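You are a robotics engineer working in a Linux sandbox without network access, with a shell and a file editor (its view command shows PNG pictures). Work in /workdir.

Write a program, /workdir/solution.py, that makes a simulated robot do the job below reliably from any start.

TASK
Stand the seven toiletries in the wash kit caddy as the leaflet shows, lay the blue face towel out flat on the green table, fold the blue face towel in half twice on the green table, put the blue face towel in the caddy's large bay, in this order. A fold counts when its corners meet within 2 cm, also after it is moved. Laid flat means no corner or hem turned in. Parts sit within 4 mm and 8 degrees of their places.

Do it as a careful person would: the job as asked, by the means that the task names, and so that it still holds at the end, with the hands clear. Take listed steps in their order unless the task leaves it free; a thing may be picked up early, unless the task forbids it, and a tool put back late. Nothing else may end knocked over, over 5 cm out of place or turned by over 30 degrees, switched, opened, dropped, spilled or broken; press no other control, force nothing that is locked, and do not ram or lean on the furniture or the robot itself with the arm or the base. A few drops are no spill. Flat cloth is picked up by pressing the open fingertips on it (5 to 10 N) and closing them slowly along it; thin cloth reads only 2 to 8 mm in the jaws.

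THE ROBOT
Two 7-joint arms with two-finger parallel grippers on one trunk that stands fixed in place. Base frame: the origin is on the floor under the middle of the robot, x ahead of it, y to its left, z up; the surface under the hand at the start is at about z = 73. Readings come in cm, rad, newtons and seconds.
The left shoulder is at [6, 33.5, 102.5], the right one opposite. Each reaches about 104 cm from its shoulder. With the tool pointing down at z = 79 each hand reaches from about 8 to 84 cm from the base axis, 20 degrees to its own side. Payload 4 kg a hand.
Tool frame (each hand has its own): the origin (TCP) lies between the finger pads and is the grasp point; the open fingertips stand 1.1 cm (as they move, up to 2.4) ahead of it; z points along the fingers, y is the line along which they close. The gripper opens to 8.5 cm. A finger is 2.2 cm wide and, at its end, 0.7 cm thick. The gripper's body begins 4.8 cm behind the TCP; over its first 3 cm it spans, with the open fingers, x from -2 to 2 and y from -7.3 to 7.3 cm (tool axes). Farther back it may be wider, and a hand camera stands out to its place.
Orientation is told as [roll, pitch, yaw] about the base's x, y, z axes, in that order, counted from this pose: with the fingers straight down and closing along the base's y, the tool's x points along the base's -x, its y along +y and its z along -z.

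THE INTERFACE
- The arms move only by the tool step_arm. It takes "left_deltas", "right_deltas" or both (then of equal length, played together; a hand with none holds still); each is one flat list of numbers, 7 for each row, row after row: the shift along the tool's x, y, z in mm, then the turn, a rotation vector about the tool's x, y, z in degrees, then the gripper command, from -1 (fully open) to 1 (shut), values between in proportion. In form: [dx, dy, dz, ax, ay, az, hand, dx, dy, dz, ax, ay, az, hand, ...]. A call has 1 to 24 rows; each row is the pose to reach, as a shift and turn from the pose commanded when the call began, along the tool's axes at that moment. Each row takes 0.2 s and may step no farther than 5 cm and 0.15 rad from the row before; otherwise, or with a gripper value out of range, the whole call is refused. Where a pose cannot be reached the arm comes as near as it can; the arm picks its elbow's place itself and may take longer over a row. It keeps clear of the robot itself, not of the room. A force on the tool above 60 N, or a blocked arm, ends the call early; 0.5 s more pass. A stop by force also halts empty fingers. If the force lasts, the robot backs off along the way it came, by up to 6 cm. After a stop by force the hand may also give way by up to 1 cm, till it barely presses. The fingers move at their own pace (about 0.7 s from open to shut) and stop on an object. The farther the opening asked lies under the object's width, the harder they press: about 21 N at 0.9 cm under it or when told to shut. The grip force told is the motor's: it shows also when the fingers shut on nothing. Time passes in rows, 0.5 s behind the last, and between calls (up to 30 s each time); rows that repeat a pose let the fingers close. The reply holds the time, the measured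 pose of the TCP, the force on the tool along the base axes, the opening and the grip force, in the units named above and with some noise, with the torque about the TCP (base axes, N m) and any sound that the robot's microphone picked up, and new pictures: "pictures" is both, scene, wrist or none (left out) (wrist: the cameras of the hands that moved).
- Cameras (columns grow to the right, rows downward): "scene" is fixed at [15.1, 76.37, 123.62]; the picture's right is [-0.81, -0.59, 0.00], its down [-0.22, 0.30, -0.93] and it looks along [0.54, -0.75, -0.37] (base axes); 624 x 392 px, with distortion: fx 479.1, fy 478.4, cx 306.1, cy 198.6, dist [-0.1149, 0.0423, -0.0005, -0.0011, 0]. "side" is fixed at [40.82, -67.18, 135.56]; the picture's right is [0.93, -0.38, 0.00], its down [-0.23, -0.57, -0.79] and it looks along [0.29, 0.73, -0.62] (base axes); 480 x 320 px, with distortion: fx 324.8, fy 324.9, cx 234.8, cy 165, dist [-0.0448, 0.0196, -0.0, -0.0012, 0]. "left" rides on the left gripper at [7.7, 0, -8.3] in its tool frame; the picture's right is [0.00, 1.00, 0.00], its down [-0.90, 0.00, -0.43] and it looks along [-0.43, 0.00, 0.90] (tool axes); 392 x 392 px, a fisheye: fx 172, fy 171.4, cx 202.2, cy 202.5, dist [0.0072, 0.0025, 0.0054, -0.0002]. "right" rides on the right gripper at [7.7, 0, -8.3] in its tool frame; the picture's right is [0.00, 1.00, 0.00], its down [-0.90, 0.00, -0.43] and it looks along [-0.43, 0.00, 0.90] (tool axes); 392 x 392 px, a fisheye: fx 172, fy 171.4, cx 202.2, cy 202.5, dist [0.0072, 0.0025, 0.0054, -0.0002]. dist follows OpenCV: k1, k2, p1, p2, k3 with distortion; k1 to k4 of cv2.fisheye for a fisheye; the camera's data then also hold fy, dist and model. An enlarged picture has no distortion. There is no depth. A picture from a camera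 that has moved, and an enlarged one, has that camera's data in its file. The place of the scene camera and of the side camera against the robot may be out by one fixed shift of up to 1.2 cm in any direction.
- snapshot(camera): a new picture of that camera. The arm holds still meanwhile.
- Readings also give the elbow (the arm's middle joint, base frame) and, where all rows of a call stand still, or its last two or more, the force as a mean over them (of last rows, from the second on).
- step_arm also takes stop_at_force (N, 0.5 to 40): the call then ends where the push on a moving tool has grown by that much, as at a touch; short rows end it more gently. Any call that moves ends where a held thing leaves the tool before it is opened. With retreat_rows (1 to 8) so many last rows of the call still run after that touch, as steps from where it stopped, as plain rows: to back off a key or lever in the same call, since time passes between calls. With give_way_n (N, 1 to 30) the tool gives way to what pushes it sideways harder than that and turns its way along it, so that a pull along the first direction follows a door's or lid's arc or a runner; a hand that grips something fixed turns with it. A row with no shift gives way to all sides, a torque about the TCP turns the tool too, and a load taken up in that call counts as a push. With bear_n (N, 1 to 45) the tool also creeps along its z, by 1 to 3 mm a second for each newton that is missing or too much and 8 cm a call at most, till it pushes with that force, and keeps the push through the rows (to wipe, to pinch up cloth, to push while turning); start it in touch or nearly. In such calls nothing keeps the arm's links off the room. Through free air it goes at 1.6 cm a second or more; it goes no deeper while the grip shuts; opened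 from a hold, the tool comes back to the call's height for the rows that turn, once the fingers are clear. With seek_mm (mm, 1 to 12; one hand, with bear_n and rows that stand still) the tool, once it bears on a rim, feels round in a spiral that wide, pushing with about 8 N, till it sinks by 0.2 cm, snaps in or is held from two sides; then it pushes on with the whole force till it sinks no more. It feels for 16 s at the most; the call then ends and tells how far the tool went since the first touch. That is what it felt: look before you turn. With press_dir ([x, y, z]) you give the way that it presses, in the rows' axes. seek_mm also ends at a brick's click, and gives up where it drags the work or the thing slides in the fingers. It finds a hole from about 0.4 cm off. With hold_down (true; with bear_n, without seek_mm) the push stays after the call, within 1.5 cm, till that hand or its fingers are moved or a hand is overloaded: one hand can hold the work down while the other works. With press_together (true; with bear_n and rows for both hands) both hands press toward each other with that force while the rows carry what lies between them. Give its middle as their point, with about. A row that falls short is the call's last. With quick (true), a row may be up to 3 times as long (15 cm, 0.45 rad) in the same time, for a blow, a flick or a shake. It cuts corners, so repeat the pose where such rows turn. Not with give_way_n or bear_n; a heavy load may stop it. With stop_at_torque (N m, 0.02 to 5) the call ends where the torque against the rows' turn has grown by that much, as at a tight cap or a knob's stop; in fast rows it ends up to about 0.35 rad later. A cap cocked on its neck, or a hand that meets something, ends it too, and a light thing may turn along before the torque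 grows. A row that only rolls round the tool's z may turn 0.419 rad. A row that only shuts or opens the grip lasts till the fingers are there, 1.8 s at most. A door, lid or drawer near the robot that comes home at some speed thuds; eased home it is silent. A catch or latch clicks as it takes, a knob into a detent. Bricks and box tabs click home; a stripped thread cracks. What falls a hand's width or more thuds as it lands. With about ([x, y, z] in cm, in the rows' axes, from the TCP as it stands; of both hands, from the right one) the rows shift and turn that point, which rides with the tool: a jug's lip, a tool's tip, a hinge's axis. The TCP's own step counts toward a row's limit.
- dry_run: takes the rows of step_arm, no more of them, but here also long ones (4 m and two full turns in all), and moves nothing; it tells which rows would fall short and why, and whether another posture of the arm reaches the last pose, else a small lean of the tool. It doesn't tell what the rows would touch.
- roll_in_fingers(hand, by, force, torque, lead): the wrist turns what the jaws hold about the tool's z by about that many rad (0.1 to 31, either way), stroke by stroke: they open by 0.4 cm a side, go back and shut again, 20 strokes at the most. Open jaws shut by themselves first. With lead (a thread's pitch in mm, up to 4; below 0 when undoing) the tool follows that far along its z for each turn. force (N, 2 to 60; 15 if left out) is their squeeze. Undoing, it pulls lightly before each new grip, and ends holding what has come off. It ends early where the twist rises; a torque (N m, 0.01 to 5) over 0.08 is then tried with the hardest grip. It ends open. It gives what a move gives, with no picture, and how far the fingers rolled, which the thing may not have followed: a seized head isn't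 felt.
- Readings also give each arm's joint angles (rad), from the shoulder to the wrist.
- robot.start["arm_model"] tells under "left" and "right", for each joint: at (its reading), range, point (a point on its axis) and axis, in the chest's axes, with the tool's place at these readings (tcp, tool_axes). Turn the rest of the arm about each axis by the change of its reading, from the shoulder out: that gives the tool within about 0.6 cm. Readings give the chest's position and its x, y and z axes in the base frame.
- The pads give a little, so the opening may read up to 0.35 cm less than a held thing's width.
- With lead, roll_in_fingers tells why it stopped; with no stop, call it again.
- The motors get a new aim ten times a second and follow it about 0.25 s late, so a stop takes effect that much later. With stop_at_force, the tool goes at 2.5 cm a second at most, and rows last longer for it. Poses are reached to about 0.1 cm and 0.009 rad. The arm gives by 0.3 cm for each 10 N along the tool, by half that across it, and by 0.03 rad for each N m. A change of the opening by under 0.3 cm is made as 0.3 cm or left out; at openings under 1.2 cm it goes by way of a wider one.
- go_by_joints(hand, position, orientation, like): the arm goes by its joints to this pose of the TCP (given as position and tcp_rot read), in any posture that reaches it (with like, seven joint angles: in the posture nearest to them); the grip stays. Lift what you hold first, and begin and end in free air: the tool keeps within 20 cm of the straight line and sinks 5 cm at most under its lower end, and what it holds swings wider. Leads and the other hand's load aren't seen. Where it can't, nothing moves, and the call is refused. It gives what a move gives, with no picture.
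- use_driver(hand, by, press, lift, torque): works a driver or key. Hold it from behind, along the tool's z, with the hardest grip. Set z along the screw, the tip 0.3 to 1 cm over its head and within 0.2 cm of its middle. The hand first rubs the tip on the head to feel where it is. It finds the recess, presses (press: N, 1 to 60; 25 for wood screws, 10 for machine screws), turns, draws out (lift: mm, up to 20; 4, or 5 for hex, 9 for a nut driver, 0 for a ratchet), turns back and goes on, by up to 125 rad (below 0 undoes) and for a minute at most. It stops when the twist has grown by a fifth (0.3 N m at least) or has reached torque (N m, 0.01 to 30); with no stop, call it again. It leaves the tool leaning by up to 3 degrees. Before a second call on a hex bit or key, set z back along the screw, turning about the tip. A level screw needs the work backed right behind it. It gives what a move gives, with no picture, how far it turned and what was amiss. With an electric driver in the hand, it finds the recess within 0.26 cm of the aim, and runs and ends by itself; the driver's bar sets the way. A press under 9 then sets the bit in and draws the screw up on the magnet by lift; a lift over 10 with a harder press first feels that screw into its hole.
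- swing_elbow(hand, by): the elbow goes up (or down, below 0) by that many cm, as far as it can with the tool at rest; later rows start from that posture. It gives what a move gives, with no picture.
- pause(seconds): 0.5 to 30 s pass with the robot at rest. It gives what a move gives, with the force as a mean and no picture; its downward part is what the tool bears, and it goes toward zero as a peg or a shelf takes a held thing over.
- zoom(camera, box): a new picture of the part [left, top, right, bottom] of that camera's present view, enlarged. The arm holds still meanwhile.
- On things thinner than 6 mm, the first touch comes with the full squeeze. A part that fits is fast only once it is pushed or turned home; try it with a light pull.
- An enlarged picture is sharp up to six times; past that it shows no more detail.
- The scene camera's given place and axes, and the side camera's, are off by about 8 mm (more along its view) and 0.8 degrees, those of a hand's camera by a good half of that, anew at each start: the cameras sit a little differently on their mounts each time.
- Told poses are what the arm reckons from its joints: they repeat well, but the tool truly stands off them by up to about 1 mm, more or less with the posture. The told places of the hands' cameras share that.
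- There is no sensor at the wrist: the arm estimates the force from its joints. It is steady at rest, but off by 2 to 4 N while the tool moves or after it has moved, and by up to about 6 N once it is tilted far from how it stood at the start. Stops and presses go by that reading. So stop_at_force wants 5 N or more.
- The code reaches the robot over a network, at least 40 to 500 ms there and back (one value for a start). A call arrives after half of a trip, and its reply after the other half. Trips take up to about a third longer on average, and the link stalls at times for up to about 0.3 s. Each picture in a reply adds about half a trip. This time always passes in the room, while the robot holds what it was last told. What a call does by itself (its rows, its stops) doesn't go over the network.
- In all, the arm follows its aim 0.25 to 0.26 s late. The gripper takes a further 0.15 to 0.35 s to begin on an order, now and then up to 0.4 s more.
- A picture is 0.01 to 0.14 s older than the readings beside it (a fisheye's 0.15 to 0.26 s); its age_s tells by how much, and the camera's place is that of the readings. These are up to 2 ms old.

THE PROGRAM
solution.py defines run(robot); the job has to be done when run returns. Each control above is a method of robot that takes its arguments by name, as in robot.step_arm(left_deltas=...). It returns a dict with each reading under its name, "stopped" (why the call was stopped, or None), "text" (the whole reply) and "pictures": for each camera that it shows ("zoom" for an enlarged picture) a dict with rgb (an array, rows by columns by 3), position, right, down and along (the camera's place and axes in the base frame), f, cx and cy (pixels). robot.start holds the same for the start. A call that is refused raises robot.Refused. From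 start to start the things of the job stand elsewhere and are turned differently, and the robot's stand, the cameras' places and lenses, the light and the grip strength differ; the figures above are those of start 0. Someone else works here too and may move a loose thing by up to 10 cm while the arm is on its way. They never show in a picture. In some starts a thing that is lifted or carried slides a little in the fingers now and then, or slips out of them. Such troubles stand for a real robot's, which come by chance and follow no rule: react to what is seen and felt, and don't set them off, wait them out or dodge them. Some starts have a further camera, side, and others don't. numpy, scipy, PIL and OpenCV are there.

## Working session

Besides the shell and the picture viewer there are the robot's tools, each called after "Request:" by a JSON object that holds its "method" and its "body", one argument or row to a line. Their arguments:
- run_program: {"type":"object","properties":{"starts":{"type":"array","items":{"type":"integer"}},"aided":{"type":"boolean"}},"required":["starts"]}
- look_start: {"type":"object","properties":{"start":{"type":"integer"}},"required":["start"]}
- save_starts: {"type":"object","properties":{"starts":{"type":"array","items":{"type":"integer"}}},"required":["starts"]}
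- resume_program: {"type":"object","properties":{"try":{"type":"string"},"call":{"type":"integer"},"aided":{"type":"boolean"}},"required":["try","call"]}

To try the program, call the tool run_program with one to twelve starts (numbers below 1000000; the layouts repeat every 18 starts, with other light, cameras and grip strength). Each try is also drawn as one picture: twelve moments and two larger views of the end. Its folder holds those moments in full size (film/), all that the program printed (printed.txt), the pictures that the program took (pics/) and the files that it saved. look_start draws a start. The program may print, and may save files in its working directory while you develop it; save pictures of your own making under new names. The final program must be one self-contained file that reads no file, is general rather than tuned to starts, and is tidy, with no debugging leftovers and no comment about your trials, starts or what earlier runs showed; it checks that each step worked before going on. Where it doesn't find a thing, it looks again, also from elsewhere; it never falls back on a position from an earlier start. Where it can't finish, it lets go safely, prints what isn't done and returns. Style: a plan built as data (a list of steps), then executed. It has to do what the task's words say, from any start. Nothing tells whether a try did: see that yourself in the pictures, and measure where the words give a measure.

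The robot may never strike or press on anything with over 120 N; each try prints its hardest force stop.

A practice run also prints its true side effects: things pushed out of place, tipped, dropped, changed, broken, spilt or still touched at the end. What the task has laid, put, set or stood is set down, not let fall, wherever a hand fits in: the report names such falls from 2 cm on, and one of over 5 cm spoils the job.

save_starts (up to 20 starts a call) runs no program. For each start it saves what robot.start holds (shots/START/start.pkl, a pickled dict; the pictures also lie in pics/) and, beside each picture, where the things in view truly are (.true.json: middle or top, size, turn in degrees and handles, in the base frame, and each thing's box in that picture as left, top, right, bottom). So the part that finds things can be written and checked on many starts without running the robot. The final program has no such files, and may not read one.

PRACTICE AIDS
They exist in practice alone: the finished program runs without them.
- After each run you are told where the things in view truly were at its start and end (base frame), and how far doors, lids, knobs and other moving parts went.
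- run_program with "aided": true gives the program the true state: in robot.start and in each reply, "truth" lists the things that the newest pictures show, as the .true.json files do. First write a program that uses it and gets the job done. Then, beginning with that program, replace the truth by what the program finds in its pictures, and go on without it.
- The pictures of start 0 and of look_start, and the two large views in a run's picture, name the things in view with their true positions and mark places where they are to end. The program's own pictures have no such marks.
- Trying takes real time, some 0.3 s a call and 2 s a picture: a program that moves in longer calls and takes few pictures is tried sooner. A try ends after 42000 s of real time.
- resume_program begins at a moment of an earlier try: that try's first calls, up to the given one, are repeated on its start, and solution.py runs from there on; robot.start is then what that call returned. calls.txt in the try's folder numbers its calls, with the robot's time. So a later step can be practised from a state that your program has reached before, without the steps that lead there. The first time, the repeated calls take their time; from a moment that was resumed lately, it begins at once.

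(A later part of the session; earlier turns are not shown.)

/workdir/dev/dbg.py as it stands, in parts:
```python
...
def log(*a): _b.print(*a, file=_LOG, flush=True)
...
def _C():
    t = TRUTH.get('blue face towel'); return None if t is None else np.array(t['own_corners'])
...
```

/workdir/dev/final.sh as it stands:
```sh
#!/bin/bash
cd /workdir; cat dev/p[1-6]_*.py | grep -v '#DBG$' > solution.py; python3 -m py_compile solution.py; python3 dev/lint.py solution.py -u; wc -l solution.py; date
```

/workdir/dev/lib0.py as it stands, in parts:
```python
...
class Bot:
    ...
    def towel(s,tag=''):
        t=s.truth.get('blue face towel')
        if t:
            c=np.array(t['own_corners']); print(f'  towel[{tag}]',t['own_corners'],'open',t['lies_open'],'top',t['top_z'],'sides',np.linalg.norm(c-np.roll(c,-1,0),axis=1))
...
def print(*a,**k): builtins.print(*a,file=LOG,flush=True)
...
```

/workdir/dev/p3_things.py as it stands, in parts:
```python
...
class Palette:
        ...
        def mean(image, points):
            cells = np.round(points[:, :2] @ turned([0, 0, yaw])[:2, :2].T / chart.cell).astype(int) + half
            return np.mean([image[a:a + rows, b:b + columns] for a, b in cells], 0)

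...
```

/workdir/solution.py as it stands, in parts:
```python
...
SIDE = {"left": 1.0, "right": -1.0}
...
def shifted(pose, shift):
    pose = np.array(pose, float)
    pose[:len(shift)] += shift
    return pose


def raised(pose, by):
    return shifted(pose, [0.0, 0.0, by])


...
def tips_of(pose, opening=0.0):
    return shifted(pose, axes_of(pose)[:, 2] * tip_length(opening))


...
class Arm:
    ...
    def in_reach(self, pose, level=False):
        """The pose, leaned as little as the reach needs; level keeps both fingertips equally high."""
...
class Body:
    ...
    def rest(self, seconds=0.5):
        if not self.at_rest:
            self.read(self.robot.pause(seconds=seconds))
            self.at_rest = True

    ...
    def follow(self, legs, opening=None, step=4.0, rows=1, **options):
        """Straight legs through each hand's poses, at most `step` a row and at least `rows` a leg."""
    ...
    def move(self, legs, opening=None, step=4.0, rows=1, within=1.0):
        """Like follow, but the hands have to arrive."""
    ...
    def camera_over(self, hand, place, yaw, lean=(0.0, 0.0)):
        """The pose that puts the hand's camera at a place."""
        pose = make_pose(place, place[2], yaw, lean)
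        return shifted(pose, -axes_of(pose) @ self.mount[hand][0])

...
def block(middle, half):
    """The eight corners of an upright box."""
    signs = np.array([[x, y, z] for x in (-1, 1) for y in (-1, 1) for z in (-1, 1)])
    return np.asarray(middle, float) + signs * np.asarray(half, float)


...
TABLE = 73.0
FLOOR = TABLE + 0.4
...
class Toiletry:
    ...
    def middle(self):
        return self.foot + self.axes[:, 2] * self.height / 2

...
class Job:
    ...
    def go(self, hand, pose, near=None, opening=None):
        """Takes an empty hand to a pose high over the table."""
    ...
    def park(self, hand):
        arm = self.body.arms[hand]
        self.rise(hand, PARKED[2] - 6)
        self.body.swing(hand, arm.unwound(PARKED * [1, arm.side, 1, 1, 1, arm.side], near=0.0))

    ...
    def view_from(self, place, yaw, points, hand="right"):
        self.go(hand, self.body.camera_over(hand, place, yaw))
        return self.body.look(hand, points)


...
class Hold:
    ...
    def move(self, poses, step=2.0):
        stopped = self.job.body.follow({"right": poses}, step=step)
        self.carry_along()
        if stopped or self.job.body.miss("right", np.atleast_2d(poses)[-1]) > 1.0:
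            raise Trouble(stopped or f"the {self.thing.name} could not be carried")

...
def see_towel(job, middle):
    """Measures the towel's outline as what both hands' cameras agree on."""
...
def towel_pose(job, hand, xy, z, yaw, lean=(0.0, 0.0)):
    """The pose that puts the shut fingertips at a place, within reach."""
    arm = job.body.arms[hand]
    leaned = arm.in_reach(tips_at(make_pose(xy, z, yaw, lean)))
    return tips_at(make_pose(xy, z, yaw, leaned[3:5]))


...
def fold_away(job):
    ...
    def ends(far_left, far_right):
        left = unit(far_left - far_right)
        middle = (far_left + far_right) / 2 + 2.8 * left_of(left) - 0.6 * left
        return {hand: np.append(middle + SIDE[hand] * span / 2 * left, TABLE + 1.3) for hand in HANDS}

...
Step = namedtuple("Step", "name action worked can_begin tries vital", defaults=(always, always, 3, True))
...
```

```bash
cd /workdir && cat > dev/th2.py <<'E'
import sys,glob,re,numpy as np
np.set_printoptions(precision=2,suppress=True,linewidth=200)
def nums(s): return np.array([float(x) for x in re.findall(r'-?\d+\.?\d*',s)])
rows=[]
for r in sorted(sum((glob.glob('/workdir/runs/'+a+'*') for a in sys.argv[1:]),[])):
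    S=[];g=0
    for l in open(r+'/log.txt'):
        if l.startswith('GRIPS'): g=nums(l)[0]
        if not l.startswith('TOWEL'): continue
        m=re.search(r'c2 \[(.*?)\] d0 \[(.*?)\] d1 \[(.*?)\] d3 \[(.*?)\] top (\S+) open (\S+) quad \[(.*?)\] hands \[(.*?)\] \[(.*?)\]',l); c2,d0,d1,d3,q,hl,hr=[nums(m[i]) for i in (1,2,3,4,7,8,9)]
        e=dict(c2=c2,d0=d0,d1=d1,d3=d3,q=q.reshape(4,2),hr=hr,top=float(m[5]))
        if 'fold_across' in l and 'hang' not in l: S=[e]
        elif 'put_in_bay' in l: S.append(e)
        elif 'TOWEL bay' in l and len(S)==4:
            S.append(e); ch=S[4]['d3'][1]-S[0]['d3'][1]
            H=S[2]['c2'][1]+S[2]['hr'][1]
            def sp(e):
                q=e['q'][np.argsort(-e['q'][:,1])[:2]]; q=q[np.argsort(-q[:,0])]; return q[:,1]+e['c2'][1]
            def nr(e):
                q=e['q'][np.argsort(e['q'][:,1])[:2]]; return q[np.argmin(q[:,0]),1]+e['c2'][1]
            rows.append([int(r[-3:]),ch,S[4]['d3'][1],S[0]['d3'][1],g,*(sp(S[2])-H),*(sp(S[3])-sp(S[2])),*(sp(S[4])-sp(S[3])),*[S[4]['c2'][1]+(S[4][k][1] if k else 0)-H for k in (0,'d1','d0','d3')],nr(S[4])-H,*[S[1]['hr'][2]-(S[1][k][2] if k else 0) for k in (0,'d1','d0','d3')],S[0]['d0'][1]-S[0]['d1'][1]]); S=[]
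A=np.array(rows); names='start chg bay3 F2_3 g spF2 spN2 dF23 dN23 dF34 dN34 c2 c1 c0 c3 nr h2 h1 h0 h3 F2_01'.split()
C=np.corrcoef(A.T)
for i,n in enumerate(names): print(f'{n:6} mean {A[:,i].mean():6.2f} sd {A[:,i].std():5.2f} r(chg) {C[i,1]:5.2f} r(bay3) {C[i,2]:5.2f}')
E
python3 dev/th2.py 016 019 024
```

```text
start  mean 290.63 sd 31.80 r(chg)  0.09 r(bay3)  0.26
chg    mean   0.69 sd  0.54 r(chg)  1.00 r(bay3)  0.81
bay3   mean   0.34 sd  0.57 r(chg)  0.81 r(bay3)  1.00
F2_3   mean  -0.35 sd  0.34 r(chg) -0.22 r(bay3)  0.39
g      mean   1.36 sd  0.10 r(chg) -0.26 r(bay3) -0.43
spF2   mean   9.34 sd  0.51 r(chg) -0.07 r(bay3) -0.11
spN2   mean  10.47 sd  0.61 r(chg)  0.00 r(bay3)  0.12
dF23   mean   0.01 sd  0.11 r(chg) -0.18 r(bay3) -0.12
dN23   mean  -0.05 sd  0.11 r(chg) -0.06 r(bay3) -0.14
dF34   mean  -0.04 sd  0.09 r(chg)  0.23 r(bay3)  0.09
dN34   mean  -0.05 sd  0.09 r(chg)  0.36 r(bay3)  0.46
c2     mean  -4.14 sd  0.57 r(chg) -0.54 r(bay3) -0.62
c1     mean  -4.75 sd  0.58 r(chg) -0.23 r(bay3) -0.27
c0     mean  -4.70 sd  0.43 r(chg) -0.03 r(bay3) -0.00
c3     mean  -3.80 sd  0.50 r(chg)  0.31 r(bay3)  0.43
nr     mean  -2.68 sd  0.68 r(chg)  0.05 r(bay3)  0.26
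h2     mean   2.22 sd  0.25 r(chg) -0.17 r(bay3)  0.02
h1     mean   1.39 sd  0.32 r(chg) -0.40 r(bay3) -0.43
h0     mean   0.88 sd  0.53 r(chg) -0.07 r(bay3) -0.31
h3     mean  -2.45 sd  0.43 r(chg)  0.16 r(bay3)  0.39
F2_01  mean  -0.51 sd  0.40 r(chg) -0.43 r(bay3) -0.12
```

```bash
cd /workdir; sed -n 1,66p dev/p4_toiletries.py; cat dev/pk.py; cat dev/mk.sh; grep -n "^def \|^class " dev/p2_edges.py dev/p3_things.py
```

```text
# ---------------------------------------------------------------- looking round

PARKED = make_pose((35.0, 52.0), 103.0, 0.9)


class Job:
    """The robot and what it knows of the things."""

    def __init__(self, robot):
        self.body = Body(robot)
        self.left, self.right = (self.body.arms[hand] for hand in HANDS)
        self.toiletries = leaflet()
        self.caddy = Caddy(self.toiletries)
        self.palettes = {hand: Palette() for hand in HANDS}
        self.hold = self.towel = self.table_top = None
        self.tries, self.last_way = Counter(), 1.0

    def rise(self, hand, z):
        arm = self.body.arms[hand]
        if arm.pose[2] < z - 0.5:
            self.body.move({hand: arm.in_reach(make_pose(arm.pose, z, arm.pose[5]))}, within=2.0)

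    def go(self, hand, pose, near=None, opening=None):
        """Takes an empty hand to a pose high over the table."""
        arm = self.body.arms[hand]
        pose = arm.in_reach(arm.unwound(pose, near))
        self.rise(hand, min(pose[2], TABLE + 20))
        if abs(pose[5] - arm.pose[5]) > 1.7 or arm.is_twisted():
            self.rise(hand, TABLE + 22)
            self.body.swing(hand, arm.in_reach(make_pose(pose, max(pose[2], TABLE + 22), pose[5])))
        self.body.move({hand: pose}, opening)

    def park(self, hand):
        arm = self.body.arms[hand]
        self.rise(hand, PARKED[2] - 6)
        self.body.swing(hand, arm.unwound(PARKED * [1, arm.side, 1, 1, 1, arm.side], near=0.0))

    def others(self, thing=None):
        return [other.hull() for other in self.toiletries if other is not thing and other.foot is not None]

    def view_from(self, place, yaw, points, hand="right"):
        self.go(hand, self.body.camera_over(hand, place, yaw))
        return self.body.look(hand, points)


def fit_mount(caddy, views):
    """Fits the caddy's place and the camera's true mount together: those nine numbers, and how well they fit."""
    def scene(numbers):
        return [(View(view.picture, numbers[3:]), caddy.laid(caddy.edges(), numbers[:3])) for view in views]

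    guess, spread = np.r_[caddy.place, np.zeros(6)], np.array([9, 9, 1, 0.5, 0.5, 0.5, 0.01, 0.01, 0.01])
    shifts, rough = lattice((0.12, 0.12, 0.0), (24, 24, 0)), []
    for view, edges in scene(guess):
        placings = edges[:, 0] + shifts[:, None]
        rough.append(view.project(placings[sharpness(view, edges, placings).argmax()]))

    def misses(numbers):
        pixels = np.array([view.project(edges[:, 0]) for view, edges in scene(numbers)])
        return np.r_[(pixels - rough).mean(1).ravel(), (numbers - guess) / spread * [1, 1, 50, *np.ones(6)]]

    start = least_squares(misses, guess, loss="soft_l1", f_scale=3.0).x
    return fit_outlines(scene, start, (0.8, 0.6, 0.4, 0.25, 0.15), spread)


import pickle,glob,cv2,numpy as np
np.set_printoptions(precision=2,suppress=True,linewidth=200)
def load(run):
    out=[]
    with open(glob.glob(f'/workdir/runs/{run}')[0]+'/pics.pkl','rb') as f:
        while True:
            try: d=pickle.load(f)
            except EOFError: break
            d['pic']['rgb']=cv2.imdecode(np.frombuffer(d['pic']['rgb'],np.uint8),1)[...,::-1].copy(); out.append(d)
    return out
def tile(ims,cols,W=None,path='/workdir/dev/a.png'):
    ims=[np.clip(i,0,255).astype(np.uint8) for i in ims]; ims=[i if i.ndim==3 else np.dstack([i]*3) for i in ims]
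    if W: ims=[cv2.resize(i,(W,int(i.shape[0]*W/i.shape[1])),interpolation=cv2.INTER_AREA) for i in ims]
    H=max(i.shape[0] for i in ims); W=max(i.shape[1] for i in ims); o=np.zeros((-(-len(ims)//cols)*H,cols*W,3),np.uint8)
    for k,i in enumerate(ims): o[k//cols*H:k//cols*H+i.shape[0],k%cols*W:k%cols*W+i.shape[1]]=i
    cv2.imwrite(path,o[...,::-1])
def label(im,t):
    im=np.ascontiguousarray(np.clip(im,0,255).astype(np.uint8)); cv2.putText(im,str(t),(3,14),0,.5,(255,255,0),1); return im
#!/bin/bash
cd /workdir; cat "$@" > solution.py; python3 -m py_compile solution.py; date
dev/p2_edges.py:5:def ring(middle, radius, count=32):
dev/p2_edges.py:12:def stroke(start, end, count=8, spare=0.25):
dev/p2_edges.py:20:def rectangle(middle, size, count=8, spare=0.25):
dev/p2_edges.py:25:def reverse(outline):
dev/p2_edges.py:29:def placed(outline, origin, axes):
dev/p2_edges.py:33:class Trace:
dev/p2_edges.py:64:def fit_outlines(scene, guess, reaches, spread=None):
dev/p2_edges.py:85:def sharpness(view, outline, placings):
dev/p2_edges.py:93:def lattice(steps, counts):
dev/p3_things.py:17:class Toiletry:
dev/p3_things.py:101:def lying_axes(yaw, side):
dev/p3_things.py:107:def leaflet():
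dev/p3_things.py:118:class Caddy:
dev/p3_things.py:189:class Chart:
dev/p3_things.py:227:class Palette:
dev/p3_things.py:247:def spot_caddy(caddy, view):
dev/p3_things.py:264:def standing_scores(thing, views, chart, palette):
dev/p3_things.py:283:def colour_scores(colour, views, chart, palette):
dev/p3_things.py:289:def edges_in(chart, view, z, width):
dev/p3_things.py:296:def best_placing(chart, border, yaws, rate):
dev/p3_things.py:315:def search_pose(costs_of, middle, axes, spread, count, flip=1):
dev/p3_things.py:329:def edge_merit(views, face, placings):
dev/p3_things.py:336:def fit_pale(thing, views, xy, search):
dev/p3_things.py:361:def patch_in(view, palette, colour, xy):
dev/p3_things.py:370:def fit_fallen(thing, views, palette, xy):
dev/p3_things.py:398:def band_at_foot(thing, view):
dev/p3_things.py:411:def fit_standing(thing, view, palette, xy, z=TABLE, search=2.5):
dev/p3_things.py:432:def shows_colours(thing, view, palette, foot, yaw):
dev/p3_things.py:443:def still_stands(thing, view, palette):
dev/p3_things.py:452:def fit_gripped(thing, view):
dev/p3_things.py:460:def print_of(view, points):
```

```bash
cd /workdir && cat > dev/e14.py <<'E'

_S = {347: .6, 313: .6, 317: .6, 335: .6, 322: .3, 327: .3, 301: .3, 304: .3}
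_plan = make_plan
def make_plan(job):
    p = _plan(job)
    return p[:-2] + [Step('exp1', _exp1, tries=1, vital=False), p[-2], Step('exp2', _exp2, tries=1, vital=False), p[-1], Step('exp3', _exp3, tries=1, vital=False)]
def _see(job, tag, hand='right'):
    job.body.rest(); job.body.robot.snapshot(camera=hand); c = _C(); t = TRUTH['blue face towel']
    if tag[:2] == 'F1': log('SQ', tag, 'c2', c[2], 'c3', c[3], 'L', (c[0] - c[3]).round(1), 'R', (c[1] - c[2]).round(1), t['top_z'])
    else: log('SQ', tag, c[2], *(c[[1, 0, 3]] - c[2]).round(1), 'max', round(np.linalg.norm(c[:, None, :2] - c[None, :, :2], axis=2).max(), 2), t['top_z'])
    return c
def _stroke(job, hand, xy, z, d, force=4):
    body, arm = job.body, job.body.arms[hand]; yaw = np.pi * SIDE[hand]
    p = towel_pose(job, hand, xy, z + 1.2, yaw)
    job.go(hand, raised(p, 6), yaw, 0.0); body.move({hand: p}, step=2)
    body.follow({hand: raised(p, -2.2)}, step=.3, stop_at_force=6)
    body.follow({hand: arm.pose}, rows=2, bear_n=force); z0 = tips_of(arm.pose)[2]
    body.follow({hand: shifted(arm.pose, d)}, step=.3, bear_n=force); log('SQ stroke', hand, np.round(d, 1), force, 'z', round(z0, 2), round(tips_of(arm.pose)[2], 2))
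    body.move({hand: arm.in_reach(raised(arm.pose, 7))}, step=1)
def corner_views(job, c, z, eyes):
    m = c[:, :2].mean(0)
    for e in eyes: job.view_from([m[0] + e[0], m[1] + e[1], z + 19], -np.pi, block([m[0] - 3.5, m[1] + 2, z + 1.5], [6.5, 5, 1]))
def _clip(d, most=2.6): return d * min(1, most / np.linalg.norm(d))
def _exp1(job):
    c = _see(job, f'F1 s{_S.get(_K, 1.3)}'); n = 0
    if _S.get(_K) == .3: return
    order = (('left', 0, 3, (0.2, -0.55)), ('right', 1, 2, (-0.1, -0.45)))
    for hand, top, low, aim in order[::1 if _K % 2 else -1]:
        e = np.array(aim) - (c[top] - c[low])[:2]
        if hand == 'right': e[1] = 0
        if np.linalg.norm(e) > 0.3:
            other = 'left' if hand == 'right' else 'right'
            job.go(other, job.body.camera_over(other, [job.towel.middle[0] - 4, job.towel.middle[1] + 27 * SIDE[other], TABLE + 31], np.pi * SIDE[other]))
            d = _clip(2 * e); _stroke(job, hand, c[top, :2] + [-2.8, -2.8 * SIDE[hand]] - d / 2, TABLE + 1.4, d); c = _see(job, 'F1 after', hand); n += 1
    if n: see_towel(job, job.towel.middle)
def _exp2(job):
    c = _see(job, 'F2'); job.park('left')
    corner_views(job, c, TABLE, ((0, -16), (0, -8), (0, 0)))
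    e = np.array([-0.2, -0.35]) - (c[3] - c[2])[:2]
    if np.linalg.norm(e) > 0.35:
        d = _clip(2.2 * e); _stroke(job, 'right', c[3, :2] + [-3, 3] - d / 2, TABLE + 2.5, d); c = _see(job, 'F2 after')
        corner_views(job, c, TABLE, ((0, 0), (0, -8), (0, -16))); see_towel(job, job.towel.middle)
def _exp3(job):
    c = _see(job, 'BAY'); corner_views(job, c, FLOOR, ((0, 7), (0, 0), (0, -8), (0, -16), (7, -6)))
    at = [(-3, 3), (-5, 4.5), (-2.5, 6)][_K % 3]; force = [4, 7][_K % 2]
    for d in ((0, 2.5), (0, -2.5), (-2, 0), (2, 0)):
        d = np.array(d); _stroke(job, 'right', c[3, :2] + at - d / 2, FLOOR + 2.5, d, force); c = _see(job, f'BAY at{at}')
        corner_views(job, c, FLOOR, ((0, 0), (0, -8), (0, -16)))
E
cp solution.py /tmp/final_keep.py; dev/mk.sh dev/p[1-6]_*.py dev/e14.py dev/dbg.py; sed -i 's/2.8 \* left_of(left) - 0.6 \* left/2.8 * left_of(left) - _S.get(_K, 1.3) * left/' solution.py; grep -n "_S.get(_K, 1.3) \* left" solution.py
```

```text
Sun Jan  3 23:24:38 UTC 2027
2030:        middle = (far_left + far_right) / 2 + 2.8 * left_of(left) - _S.get(_K, 1.3) * left
```

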